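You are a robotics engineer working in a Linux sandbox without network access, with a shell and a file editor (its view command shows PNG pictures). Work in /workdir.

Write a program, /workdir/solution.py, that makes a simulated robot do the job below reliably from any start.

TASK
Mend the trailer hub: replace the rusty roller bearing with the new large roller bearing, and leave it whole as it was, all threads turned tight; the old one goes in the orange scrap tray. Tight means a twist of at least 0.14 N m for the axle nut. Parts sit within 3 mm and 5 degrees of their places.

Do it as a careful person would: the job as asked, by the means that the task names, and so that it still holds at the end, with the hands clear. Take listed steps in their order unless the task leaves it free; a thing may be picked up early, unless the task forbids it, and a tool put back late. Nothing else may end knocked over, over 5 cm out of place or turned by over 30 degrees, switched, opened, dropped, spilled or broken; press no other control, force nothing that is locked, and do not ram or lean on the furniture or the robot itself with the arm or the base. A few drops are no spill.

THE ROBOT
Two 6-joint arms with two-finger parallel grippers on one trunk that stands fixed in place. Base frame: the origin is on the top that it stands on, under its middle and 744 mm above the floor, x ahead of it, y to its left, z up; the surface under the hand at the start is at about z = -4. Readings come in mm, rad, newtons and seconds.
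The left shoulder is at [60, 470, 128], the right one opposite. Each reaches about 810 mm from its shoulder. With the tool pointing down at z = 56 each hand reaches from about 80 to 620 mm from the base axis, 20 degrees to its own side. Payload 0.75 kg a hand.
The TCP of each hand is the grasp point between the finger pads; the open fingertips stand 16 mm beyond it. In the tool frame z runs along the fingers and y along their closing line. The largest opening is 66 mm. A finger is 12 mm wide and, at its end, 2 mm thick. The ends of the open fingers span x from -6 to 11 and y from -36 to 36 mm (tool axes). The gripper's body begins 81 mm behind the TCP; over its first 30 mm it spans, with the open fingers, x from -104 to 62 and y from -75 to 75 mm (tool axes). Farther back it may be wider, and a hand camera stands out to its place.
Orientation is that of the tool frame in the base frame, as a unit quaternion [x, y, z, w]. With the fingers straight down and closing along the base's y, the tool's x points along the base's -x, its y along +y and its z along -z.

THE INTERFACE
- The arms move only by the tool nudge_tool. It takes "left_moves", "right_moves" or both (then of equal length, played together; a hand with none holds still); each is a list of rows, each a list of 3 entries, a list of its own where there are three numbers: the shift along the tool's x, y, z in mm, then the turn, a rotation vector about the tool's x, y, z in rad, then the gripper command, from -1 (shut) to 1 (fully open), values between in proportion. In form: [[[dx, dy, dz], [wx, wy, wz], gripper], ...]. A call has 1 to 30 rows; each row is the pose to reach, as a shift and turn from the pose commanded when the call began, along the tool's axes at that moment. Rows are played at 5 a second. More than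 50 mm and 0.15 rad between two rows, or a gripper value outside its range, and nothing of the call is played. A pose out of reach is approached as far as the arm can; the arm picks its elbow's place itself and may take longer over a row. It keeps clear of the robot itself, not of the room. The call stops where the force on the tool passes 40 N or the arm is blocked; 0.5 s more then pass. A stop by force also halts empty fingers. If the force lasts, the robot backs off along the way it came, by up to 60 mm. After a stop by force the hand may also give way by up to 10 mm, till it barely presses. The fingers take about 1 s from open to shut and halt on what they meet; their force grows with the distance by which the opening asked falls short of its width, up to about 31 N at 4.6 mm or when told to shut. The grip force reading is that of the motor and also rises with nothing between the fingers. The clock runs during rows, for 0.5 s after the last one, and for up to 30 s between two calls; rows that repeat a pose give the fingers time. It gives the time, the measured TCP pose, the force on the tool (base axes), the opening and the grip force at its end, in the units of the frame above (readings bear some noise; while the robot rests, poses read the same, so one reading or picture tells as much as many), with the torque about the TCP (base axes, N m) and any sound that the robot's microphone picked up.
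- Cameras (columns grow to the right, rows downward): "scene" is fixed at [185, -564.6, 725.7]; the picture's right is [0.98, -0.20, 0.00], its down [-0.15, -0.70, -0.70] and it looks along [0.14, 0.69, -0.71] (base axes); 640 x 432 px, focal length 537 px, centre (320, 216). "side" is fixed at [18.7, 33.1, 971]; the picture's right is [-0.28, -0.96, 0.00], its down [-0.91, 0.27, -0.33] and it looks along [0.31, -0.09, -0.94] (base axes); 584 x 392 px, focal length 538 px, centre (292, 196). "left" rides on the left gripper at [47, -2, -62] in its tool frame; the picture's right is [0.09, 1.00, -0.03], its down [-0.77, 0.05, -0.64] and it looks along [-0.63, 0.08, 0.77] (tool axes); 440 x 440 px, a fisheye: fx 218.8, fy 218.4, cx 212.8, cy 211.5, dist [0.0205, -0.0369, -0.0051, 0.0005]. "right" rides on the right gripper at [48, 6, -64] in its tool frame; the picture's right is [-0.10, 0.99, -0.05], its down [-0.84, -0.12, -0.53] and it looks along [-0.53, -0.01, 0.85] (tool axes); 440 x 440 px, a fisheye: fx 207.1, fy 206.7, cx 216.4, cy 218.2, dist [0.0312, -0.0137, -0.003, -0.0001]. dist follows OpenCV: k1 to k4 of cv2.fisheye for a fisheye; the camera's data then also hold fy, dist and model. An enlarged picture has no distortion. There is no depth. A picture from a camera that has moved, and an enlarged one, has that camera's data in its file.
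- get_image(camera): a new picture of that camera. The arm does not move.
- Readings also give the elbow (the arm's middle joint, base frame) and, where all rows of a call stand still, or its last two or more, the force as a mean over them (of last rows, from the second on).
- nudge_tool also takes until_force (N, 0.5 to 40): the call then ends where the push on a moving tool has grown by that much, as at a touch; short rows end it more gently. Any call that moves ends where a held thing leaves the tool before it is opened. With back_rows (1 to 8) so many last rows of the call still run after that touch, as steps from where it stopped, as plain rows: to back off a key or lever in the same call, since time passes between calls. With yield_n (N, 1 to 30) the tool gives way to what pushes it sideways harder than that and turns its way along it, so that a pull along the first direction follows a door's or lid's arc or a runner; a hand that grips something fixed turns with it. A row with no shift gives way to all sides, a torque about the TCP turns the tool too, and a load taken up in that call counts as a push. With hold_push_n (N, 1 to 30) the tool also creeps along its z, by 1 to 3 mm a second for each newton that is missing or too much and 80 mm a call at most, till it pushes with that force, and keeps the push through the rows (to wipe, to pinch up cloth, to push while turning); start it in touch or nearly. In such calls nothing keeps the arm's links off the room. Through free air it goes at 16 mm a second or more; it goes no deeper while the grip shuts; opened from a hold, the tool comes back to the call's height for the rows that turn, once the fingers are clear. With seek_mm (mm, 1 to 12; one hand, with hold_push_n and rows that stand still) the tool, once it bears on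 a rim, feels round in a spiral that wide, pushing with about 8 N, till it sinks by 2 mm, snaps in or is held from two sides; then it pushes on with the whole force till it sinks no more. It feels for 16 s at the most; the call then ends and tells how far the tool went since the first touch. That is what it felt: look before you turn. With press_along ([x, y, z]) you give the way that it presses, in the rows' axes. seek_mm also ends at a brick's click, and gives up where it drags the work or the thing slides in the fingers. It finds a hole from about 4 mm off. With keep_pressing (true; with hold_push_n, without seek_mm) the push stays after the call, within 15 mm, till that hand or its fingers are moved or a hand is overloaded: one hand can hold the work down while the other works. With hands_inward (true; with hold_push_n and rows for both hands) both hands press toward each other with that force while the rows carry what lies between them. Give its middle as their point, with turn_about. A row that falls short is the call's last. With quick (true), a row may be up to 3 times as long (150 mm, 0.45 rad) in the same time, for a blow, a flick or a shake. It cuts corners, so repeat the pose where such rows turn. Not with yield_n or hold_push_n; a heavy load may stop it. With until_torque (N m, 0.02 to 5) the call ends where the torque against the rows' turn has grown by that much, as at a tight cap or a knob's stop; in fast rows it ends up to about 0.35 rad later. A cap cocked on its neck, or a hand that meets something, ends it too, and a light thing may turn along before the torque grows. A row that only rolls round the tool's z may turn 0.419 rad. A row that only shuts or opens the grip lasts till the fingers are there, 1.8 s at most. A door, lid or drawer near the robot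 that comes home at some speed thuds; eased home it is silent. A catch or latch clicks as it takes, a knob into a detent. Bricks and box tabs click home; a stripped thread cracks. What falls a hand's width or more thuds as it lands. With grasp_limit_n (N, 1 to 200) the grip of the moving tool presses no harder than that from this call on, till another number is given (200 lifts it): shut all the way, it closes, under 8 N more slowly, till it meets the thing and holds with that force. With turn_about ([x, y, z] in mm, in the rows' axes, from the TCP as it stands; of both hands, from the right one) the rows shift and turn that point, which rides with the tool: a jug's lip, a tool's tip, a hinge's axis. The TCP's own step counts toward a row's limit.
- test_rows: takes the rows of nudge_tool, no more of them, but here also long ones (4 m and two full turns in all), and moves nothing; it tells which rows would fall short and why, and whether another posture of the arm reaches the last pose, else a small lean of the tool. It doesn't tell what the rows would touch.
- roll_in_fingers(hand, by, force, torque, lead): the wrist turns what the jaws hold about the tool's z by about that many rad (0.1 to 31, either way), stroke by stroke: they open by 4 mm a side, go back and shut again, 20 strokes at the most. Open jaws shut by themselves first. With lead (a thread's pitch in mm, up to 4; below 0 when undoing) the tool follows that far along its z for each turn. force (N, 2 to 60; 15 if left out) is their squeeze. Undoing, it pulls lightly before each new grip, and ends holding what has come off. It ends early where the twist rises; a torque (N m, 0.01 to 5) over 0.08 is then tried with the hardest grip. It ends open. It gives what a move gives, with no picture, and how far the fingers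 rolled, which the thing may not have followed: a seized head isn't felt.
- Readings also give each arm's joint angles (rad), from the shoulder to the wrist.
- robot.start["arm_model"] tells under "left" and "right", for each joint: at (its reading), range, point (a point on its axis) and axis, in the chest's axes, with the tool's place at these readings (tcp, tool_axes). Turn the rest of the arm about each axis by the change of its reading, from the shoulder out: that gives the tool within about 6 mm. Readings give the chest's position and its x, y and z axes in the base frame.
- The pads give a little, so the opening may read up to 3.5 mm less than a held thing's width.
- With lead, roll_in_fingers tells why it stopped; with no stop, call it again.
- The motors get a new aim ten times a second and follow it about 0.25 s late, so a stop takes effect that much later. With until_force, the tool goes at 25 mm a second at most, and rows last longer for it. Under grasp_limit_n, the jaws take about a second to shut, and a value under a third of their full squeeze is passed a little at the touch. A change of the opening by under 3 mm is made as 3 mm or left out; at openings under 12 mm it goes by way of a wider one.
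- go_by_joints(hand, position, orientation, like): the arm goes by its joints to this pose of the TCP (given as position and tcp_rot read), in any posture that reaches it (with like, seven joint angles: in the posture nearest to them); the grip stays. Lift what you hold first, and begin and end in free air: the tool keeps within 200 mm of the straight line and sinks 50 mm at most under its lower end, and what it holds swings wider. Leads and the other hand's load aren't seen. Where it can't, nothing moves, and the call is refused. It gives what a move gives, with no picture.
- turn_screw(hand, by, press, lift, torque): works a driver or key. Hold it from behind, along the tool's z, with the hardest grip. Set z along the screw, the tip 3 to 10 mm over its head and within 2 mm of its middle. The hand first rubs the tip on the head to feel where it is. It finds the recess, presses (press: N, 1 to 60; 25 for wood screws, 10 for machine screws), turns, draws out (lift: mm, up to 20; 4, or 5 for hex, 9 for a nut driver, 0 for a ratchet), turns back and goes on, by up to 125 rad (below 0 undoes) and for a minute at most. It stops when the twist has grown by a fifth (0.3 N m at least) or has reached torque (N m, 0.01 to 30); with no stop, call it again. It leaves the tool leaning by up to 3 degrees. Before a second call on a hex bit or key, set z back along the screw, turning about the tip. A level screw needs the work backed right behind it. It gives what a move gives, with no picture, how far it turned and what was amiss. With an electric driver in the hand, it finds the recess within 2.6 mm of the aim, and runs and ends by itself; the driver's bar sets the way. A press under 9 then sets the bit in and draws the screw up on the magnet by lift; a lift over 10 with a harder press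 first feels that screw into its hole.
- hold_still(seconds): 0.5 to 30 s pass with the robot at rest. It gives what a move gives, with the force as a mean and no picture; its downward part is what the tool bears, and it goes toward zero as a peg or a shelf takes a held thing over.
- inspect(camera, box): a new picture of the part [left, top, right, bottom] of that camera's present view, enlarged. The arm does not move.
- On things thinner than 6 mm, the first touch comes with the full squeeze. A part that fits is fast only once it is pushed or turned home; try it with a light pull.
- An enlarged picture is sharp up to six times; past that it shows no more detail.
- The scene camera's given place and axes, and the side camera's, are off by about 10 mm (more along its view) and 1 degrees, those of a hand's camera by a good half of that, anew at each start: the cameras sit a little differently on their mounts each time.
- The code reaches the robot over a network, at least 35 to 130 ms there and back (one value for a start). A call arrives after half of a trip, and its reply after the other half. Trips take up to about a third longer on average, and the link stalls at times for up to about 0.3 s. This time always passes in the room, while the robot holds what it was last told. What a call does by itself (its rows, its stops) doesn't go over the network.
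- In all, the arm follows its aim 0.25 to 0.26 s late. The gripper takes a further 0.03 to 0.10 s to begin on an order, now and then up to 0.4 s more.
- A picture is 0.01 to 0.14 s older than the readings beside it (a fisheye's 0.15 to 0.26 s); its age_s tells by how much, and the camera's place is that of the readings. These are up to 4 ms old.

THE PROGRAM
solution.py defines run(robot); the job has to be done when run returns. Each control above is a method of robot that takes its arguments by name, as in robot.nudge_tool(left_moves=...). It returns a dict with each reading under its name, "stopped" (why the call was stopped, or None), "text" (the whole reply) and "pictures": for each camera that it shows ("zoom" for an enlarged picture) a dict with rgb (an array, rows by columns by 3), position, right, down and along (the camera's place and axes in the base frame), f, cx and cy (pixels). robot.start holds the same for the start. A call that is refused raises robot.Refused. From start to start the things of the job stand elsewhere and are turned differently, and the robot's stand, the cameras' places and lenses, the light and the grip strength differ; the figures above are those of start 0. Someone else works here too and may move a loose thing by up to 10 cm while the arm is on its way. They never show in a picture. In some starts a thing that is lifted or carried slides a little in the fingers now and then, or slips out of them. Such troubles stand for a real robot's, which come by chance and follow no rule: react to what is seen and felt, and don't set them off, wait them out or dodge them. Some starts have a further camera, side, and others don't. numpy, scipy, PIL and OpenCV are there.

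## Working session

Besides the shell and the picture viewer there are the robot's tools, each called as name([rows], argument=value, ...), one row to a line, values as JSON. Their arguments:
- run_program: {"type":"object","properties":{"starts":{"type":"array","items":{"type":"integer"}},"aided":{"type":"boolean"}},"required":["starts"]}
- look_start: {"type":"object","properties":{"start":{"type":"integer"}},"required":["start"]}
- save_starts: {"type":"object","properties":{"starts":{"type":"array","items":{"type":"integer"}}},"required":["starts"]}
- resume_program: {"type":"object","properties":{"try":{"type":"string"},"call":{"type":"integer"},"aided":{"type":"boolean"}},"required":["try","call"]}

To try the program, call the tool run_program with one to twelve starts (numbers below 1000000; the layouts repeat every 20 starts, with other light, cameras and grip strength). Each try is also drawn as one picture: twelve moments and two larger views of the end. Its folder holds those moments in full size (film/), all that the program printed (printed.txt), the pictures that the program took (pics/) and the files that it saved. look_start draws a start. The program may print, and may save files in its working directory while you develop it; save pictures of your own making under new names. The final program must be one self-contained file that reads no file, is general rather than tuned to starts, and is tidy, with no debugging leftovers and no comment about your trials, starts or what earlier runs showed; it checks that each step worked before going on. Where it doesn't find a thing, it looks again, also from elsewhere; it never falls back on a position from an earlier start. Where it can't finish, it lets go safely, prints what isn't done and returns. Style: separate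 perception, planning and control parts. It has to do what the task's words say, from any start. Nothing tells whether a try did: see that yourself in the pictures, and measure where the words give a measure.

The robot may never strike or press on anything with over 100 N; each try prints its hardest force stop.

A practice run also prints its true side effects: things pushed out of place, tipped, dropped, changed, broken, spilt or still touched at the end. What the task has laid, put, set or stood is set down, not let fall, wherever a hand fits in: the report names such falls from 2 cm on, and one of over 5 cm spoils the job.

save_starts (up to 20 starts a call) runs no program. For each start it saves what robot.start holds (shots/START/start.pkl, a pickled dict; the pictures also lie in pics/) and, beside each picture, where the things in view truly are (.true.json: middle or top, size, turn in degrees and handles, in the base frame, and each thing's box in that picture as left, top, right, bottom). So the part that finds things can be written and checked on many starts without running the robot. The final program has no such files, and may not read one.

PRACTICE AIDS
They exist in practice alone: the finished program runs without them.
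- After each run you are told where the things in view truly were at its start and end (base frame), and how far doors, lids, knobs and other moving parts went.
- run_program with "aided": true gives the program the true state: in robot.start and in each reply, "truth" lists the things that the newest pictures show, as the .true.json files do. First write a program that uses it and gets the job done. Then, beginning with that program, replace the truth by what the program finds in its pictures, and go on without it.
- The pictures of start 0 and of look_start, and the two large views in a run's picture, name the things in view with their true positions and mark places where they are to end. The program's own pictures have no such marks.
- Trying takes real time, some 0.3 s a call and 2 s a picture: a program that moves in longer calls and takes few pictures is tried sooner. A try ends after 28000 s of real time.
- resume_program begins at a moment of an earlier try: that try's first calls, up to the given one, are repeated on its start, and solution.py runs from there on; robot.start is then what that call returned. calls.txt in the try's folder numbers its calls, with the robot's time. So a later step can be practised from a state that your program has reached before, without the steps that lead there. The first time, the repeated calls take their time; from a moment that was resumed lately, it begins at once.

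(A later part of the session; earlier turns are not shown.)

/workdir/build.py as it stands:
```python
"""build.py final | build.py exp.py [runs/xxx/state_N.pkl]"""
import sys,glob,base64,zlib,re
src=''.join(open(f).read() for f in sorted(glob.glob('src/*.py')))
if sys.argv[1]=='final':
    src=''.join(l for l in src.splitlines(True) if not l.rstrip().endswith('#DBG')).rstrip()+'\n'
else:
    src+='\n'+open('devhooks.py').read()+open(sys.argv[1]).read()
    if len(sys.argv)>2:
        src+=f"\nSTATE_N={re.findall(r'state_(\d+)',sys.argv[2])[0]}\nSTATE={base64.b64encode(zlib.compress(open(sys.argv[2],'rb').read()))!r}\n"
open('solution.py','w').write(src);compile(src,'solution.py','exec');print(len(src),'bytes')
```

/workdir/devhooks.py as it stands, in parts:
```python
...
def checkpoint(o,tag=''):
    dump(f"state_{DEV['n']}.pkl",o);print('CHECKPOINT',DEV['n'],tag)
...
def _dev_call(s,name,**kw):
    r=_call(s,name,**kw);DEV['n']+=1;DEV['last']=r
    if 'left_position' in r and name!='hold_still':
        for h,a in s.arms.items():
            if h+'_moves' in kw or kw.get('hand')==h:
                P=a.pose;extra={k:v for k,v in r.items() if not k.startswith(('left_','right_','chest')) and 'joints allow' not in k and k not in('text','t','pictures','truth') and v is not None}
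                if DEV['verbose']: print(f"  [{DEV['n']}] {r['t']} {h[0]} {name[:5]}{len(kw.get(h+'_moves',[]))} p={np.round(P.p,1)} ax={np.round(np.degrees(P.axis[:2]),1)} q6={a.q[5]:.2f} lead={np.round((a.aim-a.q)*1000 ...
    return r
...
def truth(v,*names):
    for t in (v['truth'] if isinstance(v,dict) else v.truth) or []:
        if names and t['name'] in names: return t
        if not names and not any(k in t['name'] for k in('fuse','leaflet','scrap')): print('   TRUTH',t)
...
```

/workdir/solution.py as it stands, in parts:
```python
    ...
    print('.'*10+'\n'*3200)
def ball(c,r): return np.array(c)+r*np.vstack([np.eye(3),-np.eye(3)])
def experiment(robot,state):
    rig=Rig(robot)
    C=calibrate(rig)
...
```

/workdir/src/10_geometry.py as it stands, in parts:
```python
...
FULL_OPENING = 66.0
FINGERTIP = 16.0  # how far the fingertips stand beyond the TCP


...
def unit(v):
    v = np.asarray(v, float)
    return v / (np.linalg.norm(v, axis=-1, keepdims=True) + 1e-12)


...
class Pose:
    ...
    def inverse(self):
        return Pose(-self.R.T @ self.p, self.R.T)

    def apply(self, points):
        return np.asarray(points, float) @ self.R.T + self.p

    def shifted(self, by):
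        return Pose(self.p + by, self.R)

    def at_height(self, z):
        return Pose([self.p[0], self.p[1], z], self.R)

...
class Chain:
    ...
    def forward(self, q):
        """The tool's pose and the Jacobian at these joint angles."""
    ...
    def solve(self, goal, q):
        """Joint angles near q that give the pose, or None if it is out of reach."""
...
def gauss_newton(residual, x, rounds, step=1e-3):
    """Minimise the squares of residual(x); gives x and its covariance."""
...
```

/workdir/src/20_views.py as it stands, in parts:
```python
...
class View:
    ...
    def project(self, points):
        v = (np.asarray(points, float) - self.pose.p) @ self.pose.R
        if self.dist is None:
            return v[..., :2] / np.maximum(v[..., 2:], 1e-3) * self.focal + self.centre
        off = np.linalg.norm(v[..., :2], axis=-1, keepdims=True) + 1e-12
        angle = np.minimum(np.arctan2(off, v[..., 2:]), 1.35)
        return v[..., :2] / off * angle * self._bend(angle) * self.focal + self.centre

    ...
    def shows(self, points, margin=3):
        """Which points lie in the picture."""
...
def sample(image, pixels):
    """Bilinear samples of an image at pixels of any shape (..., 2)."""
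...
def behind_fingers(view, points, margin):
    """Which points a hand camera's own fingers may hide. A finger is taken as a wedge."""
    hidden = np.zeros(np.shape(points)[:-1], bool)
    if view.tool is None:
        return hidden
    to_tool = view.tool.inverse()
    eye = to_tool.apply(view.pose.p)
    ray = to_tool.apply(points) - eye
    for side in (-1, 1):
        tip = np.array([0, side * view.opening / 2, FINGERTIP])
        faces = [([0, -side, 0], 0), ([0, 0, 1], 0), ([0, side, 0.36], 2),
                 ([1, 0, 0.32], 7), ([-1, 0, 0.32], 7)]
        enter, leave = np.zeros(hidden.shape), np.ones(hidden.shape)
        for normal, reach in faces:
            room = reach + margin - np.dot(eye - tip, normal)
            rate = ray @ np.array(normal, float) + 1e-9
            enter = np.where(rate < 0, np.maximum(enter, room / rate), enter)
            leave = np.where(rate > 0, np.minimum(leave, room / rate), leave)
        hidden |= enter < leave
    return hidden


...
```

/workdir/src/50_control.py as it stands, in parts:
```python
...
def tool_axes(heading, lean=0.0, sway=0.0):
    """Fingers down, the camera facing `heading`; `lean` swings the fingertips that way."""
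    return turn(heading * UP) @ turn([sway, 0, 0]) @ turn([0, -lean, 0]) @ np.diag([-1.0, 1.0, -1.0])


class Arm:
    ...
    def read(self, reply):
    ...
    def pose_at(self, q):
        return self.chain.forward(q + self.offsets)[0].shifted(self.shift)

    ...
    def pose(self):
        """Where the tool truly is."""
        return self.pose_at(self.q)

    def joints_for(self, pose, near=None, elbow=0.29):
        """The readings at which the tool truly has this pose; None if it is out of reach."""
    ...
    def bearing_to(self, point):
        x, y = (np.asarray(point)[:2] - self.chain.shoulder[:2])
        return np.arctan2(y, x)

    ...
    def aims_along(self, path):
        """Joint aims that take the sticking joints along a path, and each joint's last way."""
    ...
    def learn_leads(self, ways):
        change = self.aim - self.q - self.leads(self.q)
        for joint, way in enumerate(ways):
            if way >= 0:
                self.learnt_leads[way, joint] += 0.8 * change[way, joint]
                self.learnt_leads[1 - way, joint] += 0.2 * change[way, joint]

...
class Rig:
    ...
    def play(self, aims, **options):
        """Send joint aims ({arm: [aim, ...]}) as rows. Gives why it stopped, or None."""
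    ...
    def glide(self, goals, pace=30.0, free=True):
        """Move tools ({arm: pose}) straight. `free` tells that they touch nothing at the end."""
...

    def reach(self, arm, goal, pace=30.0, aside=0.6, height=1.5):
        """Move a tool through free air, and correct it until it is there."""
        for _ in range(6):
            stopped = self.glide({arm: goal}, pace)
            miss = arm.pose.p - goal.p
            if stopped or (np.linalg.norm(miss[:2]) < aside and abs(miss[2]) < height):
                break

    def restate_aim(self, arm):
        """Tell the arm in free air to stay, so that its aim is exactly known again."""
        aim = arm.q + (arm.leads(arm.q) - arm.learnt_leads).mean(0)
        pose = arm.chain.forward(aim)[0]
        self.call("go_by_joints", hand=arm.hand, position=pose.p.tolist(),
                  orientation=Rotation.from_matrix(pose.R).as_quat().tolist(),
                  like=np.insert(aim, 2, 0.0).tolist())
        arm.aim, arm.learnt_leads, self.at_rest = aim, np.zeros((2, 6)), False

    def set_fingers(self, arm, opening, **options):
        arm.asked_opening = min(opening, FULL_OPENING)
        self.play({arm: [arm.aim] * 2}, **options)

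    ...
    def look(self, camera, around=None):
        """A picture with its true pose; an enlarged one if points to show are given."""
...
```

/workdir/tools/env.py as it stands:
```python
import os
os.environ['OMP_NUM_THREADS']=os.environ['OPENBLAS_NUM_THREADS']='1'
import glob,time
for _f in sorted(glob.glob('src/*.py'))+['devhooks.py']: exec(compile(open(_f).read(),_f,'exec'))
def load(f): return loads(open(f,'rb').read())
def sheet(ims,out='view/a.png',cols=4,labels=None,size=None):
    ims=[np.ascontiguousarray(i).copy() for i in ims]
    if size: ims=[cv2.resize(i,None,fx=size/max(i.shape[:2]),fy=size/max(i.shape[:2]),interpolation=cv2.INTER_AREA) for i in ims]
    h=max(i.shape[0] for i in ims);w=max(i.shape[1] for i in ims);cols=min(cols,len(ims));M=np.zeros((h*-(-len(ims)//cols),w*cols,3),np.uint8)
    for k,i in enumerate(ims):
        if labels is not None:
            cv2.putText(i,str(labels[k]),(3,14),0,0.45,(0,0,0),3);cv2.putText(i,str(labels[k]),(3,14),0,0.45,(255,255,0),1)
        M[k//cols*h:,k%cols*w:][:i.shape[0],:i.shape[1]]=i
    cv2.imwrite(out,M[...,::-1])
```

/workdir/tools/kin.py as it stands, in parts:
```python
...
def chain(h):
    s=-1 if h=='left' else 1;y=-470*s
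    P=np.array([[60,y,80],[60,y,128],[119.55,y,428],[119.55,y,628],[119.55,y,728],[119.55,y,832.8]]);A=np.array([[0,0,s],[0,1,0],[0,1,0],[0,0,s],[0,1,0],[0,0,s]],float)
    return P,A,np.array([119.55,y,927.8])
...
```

View /workdir/view/a.png

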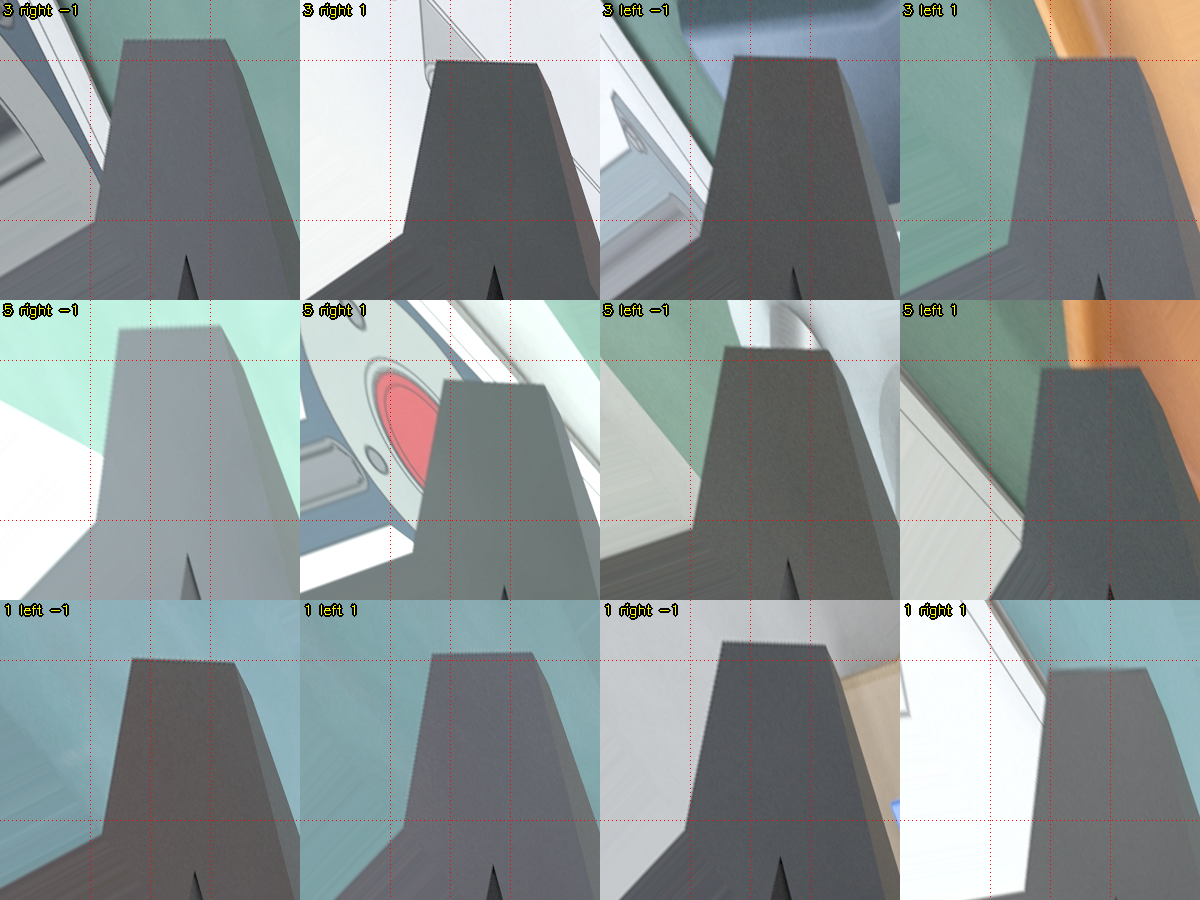

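```bash
cd /workdir && cat > src/30_shapes.py <<'EOF'
# =============================================================================
# Perception: fitting the outlines of turned parts to pictures
# =============================================================================


class Shape:
    """A turned part. Its outline lists (radius, height, marks) once round the section.

    The mark "o" tells that this corner shows as a circle, "|" that the wall from it
    to the next corner shows against the background.
    """

    GRID = 8  # cells per mm of the section's raster

    def __init__(self, outline):
        self.outline = outline
        self.corners = np.array([corner[:2] for corner in outline], float)
        self.radius, self.height = self.corners.max(0)
        section = np.zeros((int(self.height * self.GRID) + 8, int(self.radius * self.GRID) + 4), np.uint8)
        cv2.fillPoly(section, [np.round(self.corners * self.GRID + [0, 4]).astype(np.int32)], 1)
        self.section = cv2.erode(section, np.ones((5, 5), np.uint8)) > 0

    def contains(self, points):
        rows, columns = self.section.shape
        row = np.clip(np.round(points[..., 2] * self.GRID) + 4, 0, rows - 1)
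        column = np.minimum(np.round(np.hypot(points[..., 0], points[..., 1]) * self.GRID), columns - 1)
        return self.section[row.astype(int), column.astype(int)]

    def edges(self, eye):
        """Points on the edges that may show from the eye, and the edges' directions."""
        points, directions = [np.zeros((0, 3))], [np.zeros((0, 3))]
        for k, (r, z, marks) in enumerate(self.outline):
            if "o" in marks:
                angles = np.linspace(0, 2 * np.pi, 60, endpoint=False)
                points.append(ring(r, z, angles))
                directions.append(ring(1, 0, angles + np.pi / 2))
            if "|" in marks:
                r2, z2 = self.corners[(k + 1) % len(self.corners)]
                grazing = (r + (r2 - r) * (eye[2] - z) / (z2 - z)) / max(np.hypot(*eye[:2]), 1e-6)
                for side in (-1, 1) if abs(grazing) < 0.95 else ():
                    angle = np.arctan2(eye[1], eye[0]) + side * np.arccos(grazing)
                    a, b = ring(r, z, [angle]), ring(r2, z2, [angle])
                    points.append(a + np.linspace(0.15, 0.85, 6)[:, None] * (b - a))
                    directions.append(np.repeat(unit(b - a), 6, axis=0))
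        return np.vstack(points), np.vstack(directions)


def ring(radius, z, angles=np.linspace(0, 2 * np.pi, 24, endpoint=False)):
    angles = np.asarray(angles, float)
    return np.column_stack([radius * np.cos(angles), radius * np.sin(angles), np.full(len(angles), z)])


@dataclass
class Body:
    """A shape at a pose (that of the middle of its foot) and at the size of this start."""
    shape: Shape
    pose: Pose
    scale: float

    def place(self, points):
        return self.pose.apply(np.asarray(points, float) * self.scale)

    def own(self, points):
        return self.pose.inverse().apply(points) / self.scale

    def at(self, pose):
        return Body(self.shape, pose, self.scale)

    def hull(self, margin=0.0):
        radius, height = self.shape.radius + margin, self.shape.height
        return self.place(np.vstack([ring(radius, -margin / 2), ring(radius, height + margin / 2)]))


def in_sight(view, points, bodies):
    """Which points are in the picture and hidden by none of the bodies or fingers."""
    seen = view.shows(points) & ~behind_fingers(view, points, 1.5)
    steps = np.r_[np.arange(0.5, 8, 0.5), np.arange(8, 150, 2.0)]
    to_eye = view.pose.p - points
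    distance = np.linalg.norm(to_eye, axis=1)
    way = points[:, None] + unit(to_eye)[:, None] * np.minimum(steps, distance[:, None])[..., None]
    for body in bodies:
        seen &= ~body.shape.contains(body.own(way)).any(1)
    return seen


def visible_edges(view, body, others):
    """The body's edge points that the view shows (own axes), and their normals in the picture."""
    points, directions = body.shape.edges(body.own(view.pose.p))
    seen = in_sight(view, body.place(points), [body] + [b for b in others if b is not body])
    points, directions = points[seen], directions[seen]
    along = unit(view.project(body.place(points + 0.1 * directions)) - view.project(body.place(points)))
    return points, along[:, ::-1] * [1, -1]


def slopes(view, blur):
    """The picture's colour gradients: three channels across, then three down."""
    image = cv2.GaussianBlur(16 * np.sqrt(view.rgb.astype(np.float32) + 8), (0, 0), blur)
    gain = blur / 3.2
    return [cv2.Sobel(image, cv2.CV_32F, *order, scale=gain) for order in ((1, 0), (0, 1))]


def edge_strength(gradients, pixels, normals):
    """How strongly the picture changes across the edges, less what it does along them."""
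    gx, gy = (sample(g, pixels) for g in gradients)
    nx, ny = normals[..., :1].astype(np.float32), normals[..., 1:].astype(np.float32)
    across = np.linalg.norm(gx * nx + gy * ny, axis=-1)
    along = np.linalg.norm(gx * ny - gy * nx, axis=-1)
    return across, np.maximum(across - 2 * along, 0)


def nearest_edges(gradients, pixels, normals, span):
    """The offset along each normal to the likeliest edge, and how sure that edge is (0 to 1)."""
    offsets = np.arange(-np.ceil(span) - 1, np.ceil(span) + 2)
    across, clean = edge_strength(gradients, pixels[:, None] + offsets[:, None] * normals[:, None],
                                  normals[:, None])
    before, here, after = across[:, :-2], across[:, 1:-1], across[:, 2:]
    sureness = ((here >= before) & (here > after)) * clean[:, 1:-1] ** 2 / (clean[:, 1:-1] ** 2 + 50)
    fine = offsets[1:-1] + np.clip(0.5 * (before - after) / np.minimum(before - 2 * here + after, -1e-6), -1, 1)
    pick = np.arange(len(pixels)), (sureness * np.exp(-(fine / span) ** 2)).argmax(1)
    return fine[pick], sureness[pick]


@dataclass
class Fit:
    x: np.ndarray
    bodies: list
    support: float  # the share of the expected edge points that the pictures show
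    spread: np.ndarray


def fit_bodies(views, build, x, doubt, others=(), spans=(6, 4, 3, 2, 2)):
    """Adjust x so that the edges of the bodies build(x) lie on those of the pictures.

    Zero is the expected x, and `doubt` tells how far each entry may lie from it.
    """
    x, doubt = np.array(x, float), np.array(doubt, float)
    gradients = [slopes(view, 1.1) for view in views]
    for span in spans:
        bodies, found = build(x), []
        for (view, gradient), (k, body) in itertools.product(zip(views, gradients), enumerate(bodies)):
            points, normals = visible_edges(view, body, bodies + list(others))
            if len(points):
                pixels = view.project(body.place(points))
                offsets, sureness = nearest_edges(gradient, pixels, normals, span)
                weights = sureness / (1 + (2 * offsets / span) ** 2)
                found.append((view, k, points, normals, pixels + offsets[:, None] * normals, weights,
                              sureness * (np.abs(offsets) < 2)))
        if not found:
            return Fit(x, bodies, 0.0, doubt)

        def residual(y):
            moved = build(y)
            return np.concatenate([y / doubt] + [
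                np.sqrt(weights) * np.sum((view.project(moved[k].place(points)) - goal) * normals, 1) / 2
                for view, k, points, normals, goal, weights, _ in found])

        x, covariance = gauss_newton(residual, x, 2)
    support = np.concatenate([entry[-1] for entry in found])
    return Fit(x, build(x), float(support.sum() / max(len(support), 30)), np.sqrt(np.diag(covariance)))


def best_shifts(views, bodies, shifts, blur, others=(), count=1, apart=3.0):
    """Of many trial shifts of the bodies, those under which their edges show best."""
    scores = np.zeros(len(shifts))
    for view in views:
        gradients = slopes(view, blur)
        for body in bodies:
            points, normals = visible_edges(view, body, list(bodies) + list(others))
            for first in range(0, len(shifts) if len(points) else 0, 1500):
                pixels = view.project(body.place(points) + shifts[first:first + 1500, None])
                clean = edge_strength(gradients, pixels, normals)[1]
                scores[first:first + 1500] += (clean / (clean + 15)).sum(1)
    best = []
    for _ in range(count):
        best.append(shifts[scores.argmax()])
        scores[np.linalg.norm(shifts - best[-1], axis=1) < apart] = -1
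    return best


def lattice(reach, step):
    """Shifts that fill a box with these half sizes."""
    steps = np.broadcast_to(step, 3)
    lines = [np.arange(-np.ceil(r / s), np.ceil(r / s) + 1) * s for r, s in zip(reach, steps)]
    return np.stack(np.meshgrid(*lines), -1).reshape(-1, 3)


EOF
python3 - <<'EOF'
s=open('/workdir/src/20_views.py').read()
s=s.replace("tip = np.array([0, side * view.opening / 2, FINGERTIP])","tip = np.array([PAD_MIDDLE, side * view.opening / 2, FINGERTIP])").replace("([1, 0, 0.32], 7), ([-1, 0, 0.32], 7)]","([1, 0, 0.28], 5.2), ([-1, 0, 0.22], 5.2)]")
open('/workdir/src/20_views.py','w').write(s)
s=open('/workdir/src/10_geometry.py').read()
s=s.replace("FINGERTIP = 16.0  # how far the fingertips stand beyond the TCP\n","FINGERTIP = 16.4  # how far the fingertips stand beyond the TCP\nPAD_MIDDLE = 3.4  # where the fingertips' middle lies along the tool's x\n")
open('/workdir/src/10_geometry.py','w').write(s)
EOF
cat >> tools/env.py <<'EOF'
def overlay(v,bodies,others=(),col=(0,255,0),im=None):
    im=v.rgb.copy() if im is None else im
    for b in bodies:
        p,n=visible_edges(v,b,list(bodies)+list(others))
        for u in v.project(b.place(p)): cv2.circle(im,tuple(np.round(u*16).astype(int)),12,col,-1,cv2.LINE_AA,4)
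    return im
EOF
cat > tools/hub0.py <<'EOF'
exec(open('tools/env.py').read())
ims=[]
for s,c in ((3,[332,-76,-1]),(5,[341,-11,-2]),(1,[372,106,-4])):
    V=load(f'runs/006_start{s}/views.pkl')[-5:];c=np.array(c,float);k={3:109,5:108,1:105}[s]/105
    def build(x):
        P=Pose(c+[x[0],x[1],0])
        return [Body(Shape([(0,99,''),(24.6+x[2],99,'|'),(24.6+x[2],127+x[3],'o'),(21.3+x[4],131.5+x[5],'o'),(0,131.5+x[5],'')]),P,k),
                Body(Shape([(0,54,''),(52.5+x[6],54,''),(52.5+x[6],58+x[7],'o'),(24.6,58+x[7],''),(24.6,96,''),(0,96,'')]),P,k)]
    x=np.zeros(8);sh=best_shifts(V,build(x)[:1],lattice([20,20,10],2),5)[0];x[:2]=sh[:2];x[[3,5]]=sh[2]
    x[7]=best_shifts(V,build(x)[1:],lattice([0,0,14],1),3,build(x)[:1])[0][2]
    F=fit_bodies(V,build,x,[30]*8,spans=(8,6,4,3,2,2,2));print(s,F.support,F.x[:2],F.x[2:]+[24.6,127,21.3,131.5,52.5,58],F.spread)
    for v in V:
        f=fit_bodies([v],lambda y:[b.at(b.pose.shifted(y)) for b in F.bodies],np.zeros(3),[9]*3);print('   ',f.x,f.support)
    ims+=[overlay(v,F.bodies) for v in V[:4]]
sheet(ims[:8])
EOF
python3 tools/hub0.py
```

```text
3 0.4090573787689209 [ 1.24 -0.57] [ 24.6 127.   21.3 131.5  52.5  58. ] [ 0.04  0.05 30.   30.   30.   30.   30.   30.  ]
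    [ 0.09  0.12 -2.13] 0.6269449591636658
    [ 0.94 -0.01 -2.34] 0.7560409307479858
    [-0.1  -0.18 -2.54] 0.7076796889305115
    [ 0.05  0.18 -2.49] 0.5886497497558594
    [ 0.27  0.25 -1.62] 0.64216148853302
5 0.514276385307312 [2.91 1.04] [ 24.6 127.   21.3 131.5  52.5  58. ] [ 0.04  0.04 30.   30.   30.   30.   30.   30.  ]
    [ 0.1   0.37 -1.91] 0.6653435826301575
    [ 0.63  0.23 -1.63] 0.7245233654975891
    [ 0.07 -0.16 -1.29] 0.728580117225647
    [ 0.26  0.27 -1.83] 0.6520177125930786
    [ 0.24  0.27 -2.12] 0.7115073204040527
1 0.8144608736038208 [2.08 1.  ] [ 24.6 127.   21.3 131.5  52.5  58. ] [ 0.03  0.03 30.   30.   30.   30.   30.   30.  ]
    [-0.07  0.07 -0.  ] 0.9037495851516724
    [0.16 0.38 0.01] 0.8836234211921692
    [-0.21 -0.29  0.25] 0.9124985933303833
    [ 0.11  0.02 -0.08] 0.8752018809318542
    [ 0.07 -0.15 -0.28] 0.9010695815086365
```

View /workdir/view/a.png

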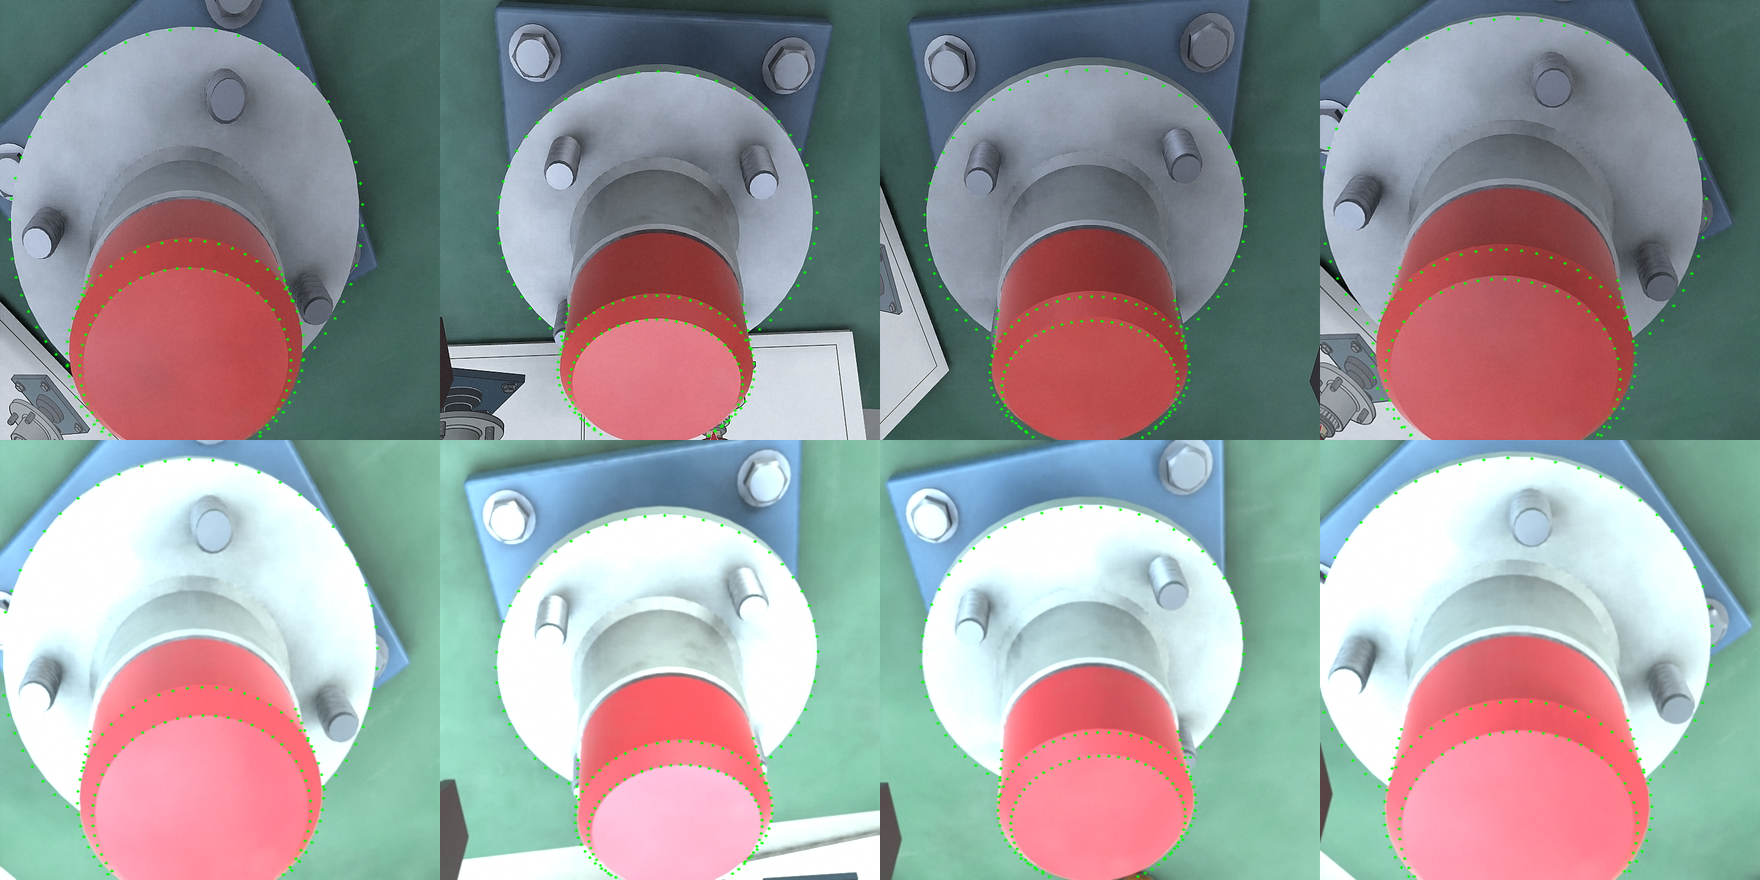

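```bash
cd /workdir && python3 - <<'EOF'
s=open('/workdir/src/50_control.py').read()
a=s.index('    def reach(self');b=s.index('    def restate_aim')
s=s[:a]+'''    def reach(self, arm, goal, pace=30.0, height=2.5):
        """Move a tool through free air, and correct it until it is there."""
        for _ in range(5):
            if self.glide({arm: goal}, pace):
                return
            miss = arm.pose.p - goal.p
            if np.linalg.norm(miss[:2]) < 3.0 and abs(miss[2]) < height:
                break
            pace = max(1.5, np.linalg.norm(miss) / 4)
        self.trim(arm, goal.p)

    def trim(self, arm, place, point=np.zeros(3), within=0.4):
        """Bring a point of the tool over a place by the wrist alone, which takes the finest steps."""
        for _ in range(5):
            tool = arm.pose
            miss = (place - tool.apply(point))[:2]
            if np.linalg.norm(miss) < within:
                break
            jacobian = arm.chain.forward(arm.q + arm.offsets)[1][:, 3:5]
            rates = jacobian[:3] + np.cross(jacobian[3:].T, tool.R @ point).T
            wanted = arm.q + np.r_[0, 0, 0, 0.9 * np.linalg.solve(rates[:2], miss), 0]
            aims, ways = arm.aims_along([wanted])
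            if self.play({arm: [arm.aim + part * (aims[0] - arm.aim) for part in (0.6, 0.85, 1)]}):
                break
            arm.learn_leads(ways)

'''+s[b:]
s=s.replace("+= 0.8 * change","+= 0.6 * change")
open('/workdir/src/50_control.py','w').write(s)
s=open('/workdir/devhooks.py').read()
s=s.replace(" lead={np.round((a.aim-a.q)*1000).astype(int)}","")
s+='''
def ball(c,r): return np.array(c)+r*np.vstack([np.eye(3),-np.eye(3)])
'''
open('/workdir/devhooks.py','w').write(s)
EOF
cat > exp.py <<'EOF'
def survey(rig,A,c,r,B=None):
    hd=A.bearing_to(c);z=max(c[2]+50,170)
    for d,head,lean in (([0,0,z],hd,0),([-50,0,z],0,15),([0,-50,z],hd*1.6,15),([0,0,z],hd,0)):
        rig.reach(A,Pose(np.r_[c[:2],0]+d,tool_axes(head,np.radians(lean))))
        v=rig.look(A.hand,ball(c,r))
    truth(v)
    if B: truth(rig.look(B.hand,ball(c,r)))
def experiment(robot,rig):
    A,B=rig.arms['right'],rig.arms['left']
    c=np.array([333.2,-76.6,0]);hd=A.bearing_to(c);R=tool_axes(hd)
    def at(p,z,x=2.5): return Pose(np.r_[p[:2],z+FINGERTIP]-R[:,0]*x,R)
    rig.glide({B:Pose([290,110,200],tool_axes(-1.3,0.5))})
    rig.glide({B:Pose([300,100,110],tool_axes(-1.3,0.8))})
    truth(rig.look('left',ball(c+[0,0,70],75)))
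    rig.reach(A,at(c,140));rig.glide({A:at(c,111)},8)
    rig.set_fingers(A,0)
    rig.look('right',ball(c+[0,0,120],40))
    a0=A.pose
    aim0=A.pose_at(A.aim)
    for dz in range(8,65,8):
        rig.play({A:[A.joints_for(aim0.shifted([0,0,dz-k])) for k in (6,4,2,0)]})
    truth(rig.look('left',ball(c+[0,0,130],55)))
    rig.glide({A:A.pose.at_height(185)},10)
    p=np.array([330,-220,0])
    rig.reach(A,at(p,168));rig.reach(A,at(p,25))
    truth(rig.look('right',ball(A.pose.p-[0,0,10],40)))
    rig.glide({A:A.pose.at_height(FINGERTIP+6)},4,free=False)
    rig.set_fingers(A,66)
    rig.glide({A:A.pose.at_height(180)})
    survey(rig,A,c+[0,0,105],36,B)
    checkpoint(rig)
EOF
python3 build.py exp.py runs/006_start3/state_101.pkl
```

```text
41921 bytes
```

resume_program(try="006_start3", call=101, aided=true)

```text
start 3: the program ran to its end; ended at 212 s after 62 calls; force stops 1, the hardest at 40 N; side effects: none; picture: runs/007_start3/film.png
truly, at the start (base frame, mm): large roller bearing middle [226.0, -174.0, 7.0], turned -15.0 degrees; trailer hub middle [332.0, -76.0, 71.0], turned -94.0 degrees; dust cap middle [332.0, -76.0, 118.0], turned -94.0 degrees; scrap top [312.0, 167.0, 3.0], turned -109.0 degrees; orange scrap tray middle [312.0, 167.0, 13.0], turned -109.0 degrees; trailer hub leaflet middle [511.0, -171.0, 124.0], turned -88.0 degrees; orange blade fuse middle [295.0, -464.0, 24.0], turned -90.0 degrees; green blade fuse middle [250.0, -464.0, 24.0], turned -90.0 degrees; blue blade fuse middle [339.0, -465.0, 24.0], turned -90.0 degrees; orange blade fuse middle [206.0, -464.0, 24.0], turned -90.0 degrees; fuse stand middle [272.0, -496.0, 9.0], turned -90.0 degrees; red blade fuse middle [294.0, -527.0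, 24.0], turned -90.0 degrees; yellow blade fuse middle [250.0, -527.0, 24.0], turned -90.0 degrees; yellow blade fuse middle [339.0, -527.0, 24.0], turned -90.0 degrees; green blade fuse middle [205.0, -527.0, 24.0], turned -90.0 degrees
truly, at the end (base frame, mm): large roller bearing middle [226.0, -174.0, 7.0], turned -15.0 degrees; trailer hub middle [332.0, -76.0, 71.0], turned -94.0 degrees; small roller bearing middle [332.0, -76.0, 101.0], turned -94.0 degrees; dust cap middle [332.0, -76.0, 119.0], turned -88.0 degrees; scrap top [312.0, 167.0, 3.0], turned -109.0 degrees; orange scrap tray middle [312.0, 167.0, 13.0], turned -109.0 degrees; trailer hub leaflet middle [511.0, -171.0, 124.0], turned -88.0 degrees; blue blade fuse middle [339.0, -465.0, 24.0], turned -90.0 degrees; orange blade fuse middle [295.0, -464.0, 24.0], turned -90.0 degrees; green blade fuse middle [250.0, -464.0, 24.0], turned -90.0 degrees; orange blade fuse middle [206.0, -464.0, 24.0], turned -90.0 degrees
```

```bash
cd /workdir && cat > last.sh <<'EOF'
R=${1:-$(ls -d runs/* | tail -1)}; echo $R; grep -v '^$' $R/printed.txt | sed "s/'name': //; s/'centre'/c/; s/'size'/s/; s/'foot_top_z'/z/; s/\.0\b//g"
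EOF
sh last.sh; python3 - <<'EOF'
exec(open('tools/env.py').read())
V=load(sorted(glob.glob('runs/*'))[-1]+'/views.pkl');sheet([v.rgb for v in V],labels=[v.n for v in V])
EOF
```

```text
runs/007_start3
  [102] 130.6 l nudge16 p=[290.2 110.3 200.6] ax=[  7.4 -26.2] q6=-0.35 F=[-3  4 -2] Tz=-0.03 w=66 
  [103] 132.5 l nudge6 p=[299.5 100.2 109.3] ax=[ 11.1 -39.3] q6=-1.16 F=[0 0 3] Tz=-0.12 w=66 
   TRUTH {'large roller bearing', c: [226, -174, 7], s: [45, 45, 17], 'yaw': -15, 'tilt': 0, z: [-1, 16]}
   TRUTH {'trailer hub', c: [332, -76, 71], s: [109, 109, 55], 'yaw': -94, 'tilt': 0, z: [43, 99]}
   TRUTH {'small roller bearing', c: [332, -76, 101], s: [37, 37, 18], 'yaw': -94, 'tilt': 0, z: [92, 110]}
   TRUTH {'dust cap', c: [332, -76, 118], s: [51, 51, 35], 'yaw': -94, 'tilt': 0, z: [101, 135]}
  [106] 135.1 r nudge3 p=[334.1 -74.8 154.2] ax=[-0.1 -0. ] q6=0.01 F=[0 3 2] Tz=-0.02 w=66 
  [107] 136.3 r nudge3 p=[334.9 -75.3 153.3] ax=[-0.2 -0.1] q6=0.01 F=[1 0 1] Tz=-0.02 w=66 
  [108] 137.6 r nudge3 p=[334.7 -74.7 151.9] ax=[-0.3  0.1] q6=0.01 F=[2 3 3] Tz=0 w=66 
  [109] 139.4 r nudge6 p=[333.8 -74.5 127.5] ax=[-0.3 -0.1] q6=0.01 F=[2 2 3] Tz=-0.04 w=66 
  [110] 141.6 r nudge2 p=[334.8 -75.6 125.2] ax=[ 0.  -0.5] q6=0.01 F=[-2 -3  7] Tz=0 w=49.9 {'heard': 'pop'}
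  [113] 144.4 r nudge4 p=[334.8 -75.5 125.4] ax=[-0.2 -0.7] q6=0.01 F=[-2 -2 -7] Tz=0.01 w=49.9 
  [114] 145.8 r nudge4 p=[334.8 -75.5 125.3] ax=[-0.7 -1.4] q6=0.01 F=[  0  -1 -16] Tz=-0.02 w=49.9 
  [115] 147.3 r nudge4 p=[334.5 -75.3 125.3] ax=[-1.1 -2.1] q6=0.01 F=[  0  -2 -22] Tz=-0.04 w=49.9 
  [116] 148.7 r nudge4 p=[333.8 -76.5 129.8] ax=[-1.4 -2.7] q6=0.01 F=[ -1  -2 -26] Tz=0.01 w=49.9 
  [117] 150.1 r nudge4 p=[332.4 -78.  136. ] ax=[-1.9 -3.3] q6=0.01 F=[ -5  -8 -25] Tz=-0.06 w=49.2 
  [118] 151.6 r nudge4 p=[332.1 -77.9 136.8] ax=[-2.4 -3.7] q6=0.01 F=[ -4  -7 -34] Tz=0.04 w=49.2 
  [119] 153 r nudge4 p=[332.2 -78.2 137.2] ax=[-2.9 -4. ] q6=0.01 F=[ 0 -1  8] Tz=-0.03 w=49 {'stopped': 'stopped in row 4 (right hand): the force on the tool passed its limit at 40 N (the readings are from after the stop); the commanded pose is now the measured one', 'stops so far': '1, the hardest at 40 N', 'stopped in row 4 (right hand)': 'the force on the tool passed its limit at 40 N (the readings are from after the stop); the commanded pose is now the measured one'}
  [120] 155 r nudge4 p=[334.5 -74.9 164.5] ax=[-1.7 -3. ] q6=0.01 F=[0 2 1] Tz=0.03 w=0 {'stopped': 'stopped in row 4 (right hand): the held thing left the tool; the commanded pose is now the measured one', 'heard': 'snap', 'stops so far': '1, the hardest at 40 N', 'stopped in row 4 (right hand)': 'the held thing left the tool; the commanded pose is now the measured one'}
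   TRUTH {'large roller bearing', c: [226, -174, 7], s: [45, 45, 17], 'yaw': -15, 'tilt': 0, z: [-1, 16]}
   TRUTH {'trailer hub', c: [332, -76, 71], s: [109, 109, 55], 'yaw': -94, 'tilt': 0, z: [43, 99]}
   TRUTH {'small roller bearing', c: [332, -76, 101], s: [37, 37, 18], 'yaw': -94, 'tilt': 0, z: [92, 110]}
   TRUTH {'dust cap', c: [332, -76, 119], s: [51, 51, 35], 'yaw': -88, 'tilt': 0, z: [102, 137]}
  [123] 158.2 r nudge5 p=[335.4 -73.6 181.8] ax=[-1.7 -3.2] q6=0.01 F=[-5 -9 -3] Tz=0.02 w=0 {'stops so far': '1, the hardest at 40 N'}
  [124] 160.2 r nudge7 p=[ 331.9 -217.9  180.9] ax=[-0.5 -0.5] q6=-0.20 F=[5 4 2] Tz=-0.05 w=0 {'stops so far': '1, the hardest at 40 N'}
  [125] 161.8 r nudge5 p=[ 331.9 -218.6  183.1] ax=[-0.2 -0.1] q6=-0.20 F=[4 3 1] Tz=0.02 w=0 {'stops so far': '1, the hardest at 40 N'}
  [126] 163.1 r nudge3 p=[ 331.6 -218.9  183.6] ax=[-0.2  0. ] q6=-0.20 F=[5 4 2] Tz=-0.02 w=0 {'stops so far': '1, the hardest at 40 N'}
  [127] 164.3 r nudge3 p=[ 330.9 -218.3  183.8] ax=[-0.   0.3] q6=-0.20 F=[5 4 2] Tz=0.01 w=0 {'stops so far': '1, the hardest at 40 N'}
  [128] 165.6 r nudge3 p=[ 331.2 -218.1  183.9] ax=[0.1 0.4] q6=-0.20 F=[3 4 2] Tz=0.03 w=0 {'stops so far': '1, the hardest at 40 N'}
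  [129] 167.6 r nudge7 p=[ 330.  -218.7   41.7] ax=[ 0.1 -0.3] q6=-0.20 F=[1 1 2] Tz=-0.01 w=0 {'stops so far': '1, the hardest at 40 N'}
  [130] 168.9 r nudge3 p=[ 330.6 -218.2   40.8] ax=[ 0.4 -0.1] q6=-0.20 F=[1 1 2] Tz=-0.03 w=0 {'stops so far': '1, the hardest at 40 N'}
  [131] 170.1 r nudge3 p=[ 330.6 -218.4   39.8] ax=[ 0.3 -0.2] q6=-0.20 F=[0 0 2] Tz=-0.03 w=0 {'stops so far': '1, the hardest at 40 N'}
  [132] 171.4 r nudge3 p=[ 330.6 -218.7   38.3] ax=[ 0.1 -0.3] q6=-0.20 F=[-1  0  3] Tz=-0.02 w=0 {'stops so far': '1, the hardest at 40 N'}
  [133] 172.6 r nudge3 p=[ 331.7 -217.8   38.4] ax=[ 0.4 -0.1] q6=-0.20 F=[1 0 1] Tz=-0.05 w=0 {'stops so far': '1, the hardest at 40 N'}
   TRUTH {'large roller bearing', c: [226, -174, 7], s: [45, 45, 17], 'yaw': -15, 'tilt': 0, z: [-1, 16]}
   TRUTH {'trailer hub', c: [332, -76, 71], s: [109, 109, 55], 'yaw': -94, 'tilt': 0, z: [43, 99]}
   TRUTH {'dust cap', c: [332, -76, 119], s: [51, 51, 35], 'yaw': -88, 'tilt': 0, z: [102, 137]}
  [136] 175.8 r nudge6 p=[ 331.6 -218.2   20.8] ax=[ 0.3 -0.3] q6=-0.20 F=[1 0 3] Tz=-0.02 w=0 {'stops so far': '1, the hardest at 40 N'}
  [137] 177.7 r nudge2 p=[ 331.7 -218.    20.2] ax=[ 0.4 -0.1] q6=-0.20 F=[1 0 2] Tz=-0.02 w=66 {'stops so far': '1, the hardest at 40 N'}
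  [138] 179.9 r nudge8 p=[ 330.3 -216.4  183.3] ax=[0.2 0.3] q6=-0.21 F=[-1  0 -4] Tz=-0.04 w=66 {'stops so far': '1, the hardest at 40 N'}
  [139] 182 r nudge7 p=[333.8 -76.9 169.2] ax=[-0.1 -0.1] q6=0.01 F=[-4 -7 -2] Tz=0.02 w=66 {'stops so far': '1, the hardest at 40 N'}
  [140] 183.2 r nudge3 p=[333.7 -76.7 169.3] ax=[-0.1 -0.1] q6=0.02 F=[-4 -5 -2] Tz=0 w=66 {'stops so far': '1, the hardest at 40 N'}
  [141] 184.5 r nudge3 p=[332.9 -76.4 168.9] ax=[-0.2 -0.1] q6=0.02 F=[-2 -2  1] Tz=0 w=66 {'stops so far': '1, the hardest at 40 N'}
  [144] 188.9 r nudge12 p=[283.3 -76.9 171.3] ax=[14.8  0.4] q6=1.22 F=[3 7 1] Tz=-0.02 w=66 {'stops so far': '1, the hardest at 40 N'}
  [147] 194.5 r nudge18 p=[ 333.7 -126.2  169.3] ax=[ 0.4 14.8] q6=-0.76 F=[-5 -6 -2] Tz=0 w=66 {'stops so far': '1, the hardest at 40 N'}
  [148] 195.8 r nudge3 p=[ 333.7 -126.2  169.3] ax=[ 0.4 14.8] q6=-0.76 F=[-2 -2 -2] Tz=0.02 w=66 {'stops so far': '1, the hardest at 40 N'}
  [149] 197 r nudge3 p=[ 333.7 -126.2  169.3] ax=[ 0.4 14.8] q6=-0.76 F=[-1 -1  0] Tz=-0.05 w=66 {'stops so far': '1, the hardest at 40 N'}
  [150] 198.2 r nudge3 p=[ 333.7 -126.2  169.3] ax=[ 0.4 14.8] q6=-0.76 F=[ 0 -1  0] Tz=0.01 w=66 {'stops so far': '1, the hardest at 40 N'}
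  [151] 199.5 r nudge3 p=[ 332.9 -127.6  169. ] ax=[ 0.  14.6] q6=-0.76 F=[-4 -4 -1] Tz=0 w=66 {'stops so far': '1, the hardest at 40 N'}
  [152] 200.8 r nudge3 p=[ 333.9 -126.2  168.8] ax=[ 0.2 14.8] q6=-0.76 F=[-3 -3 -1] Tz=0 w=66 {'stops so far': '1, the hardest at 40 N'}
  [155] 204.6 r nudge9 p=[333.3 -77.6 170.2] ax=[-0.2 -0.2] q6=0.01 F=[-4 -7 -4] Tz=0.01 w=66 {'stops so far': '1, the hardest at 40 N'}
  [156] 205.8 r nudge3 p=[333.4 -74.4 169.7] ax=[-0.2  0.5] q6=0.01 F=[ 0 -1 -1] Tz=0 w=66 {'stops so far': '1, the hardest at 40 N'}
  [157] 207 r nudge3 p=[332.7 -75.3 170. ] ax=[-0.4  0.2] q6=0.01 F=[-2 -5 -2] Tz=0 w=66 {'stops so far': '1, the hardest at 40 N'}
  [158] 208.3 r nudge3 p=[333.3 -77.4 169.7] ax=[-0.1 -0.5] q6=0.02 F=[ 0 -2  0] Tz=-0.03 w=66 {'stops so far': '1, the hardest at 40 N'}
  [159] 209.5 r nudge3 p=[333.3 -77.2 169.8] ax=[-0.1 -0.4] q6=0.02 F=[-4 -5 -2] Tz=-0.02 w=66 {'stops so far': '1, the hardest at 40 N'}
  [160] 210.8 r nudge3 p=[333.  -77.  169.8] ax=[-0.1 -0.4] q6=0.02 F=[-3 -5 -2] Tz=-0.03 w=66 {'stops so far': '1, the hardest at 40 N'}
   TRUTH {'large roller bearing', c: [226, -174, 7], s: [45, 45, 17], 'yaw': -15, 'tilt': 0, z: [-1, 16]}
   TRUTH {'trailer hub', c: [332, -76, 71], s: [109, 109, 55], 'yaw': -94, 'tilt': 0, z: [43, 99]}
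   TRUTH {'dust cap', c: [332, -76, 119], s: [51, 51, 35], 'yaw': -88, 'tilt': 0, z: [102, 137]}
   TRUTH {'large roller bearing', c: [226, -174, 7], s: [45, 45, 17], 'yaw': -15, 'tilt': 0, z: [-1, 16]}
   TRUTH {'trailer hub', c: [332, -76, 71], s: [109, 109, 55], 'yaw': -94, 'tilt': 0, z: [43, 99]}
   TRUTH {'small roller bearing', c: [332, -76, 101], s: [37, 37, 18], 'yaw': -94, 'tilt': 0, z: [92, 110]}
   TRUTH {'dust cap', c: [332, -76, 119], s: [51, 51, 35], 'yaw': -88, 'tilt': 0, z: [102, 137]}
CHECKPOINT 163 
..........
```

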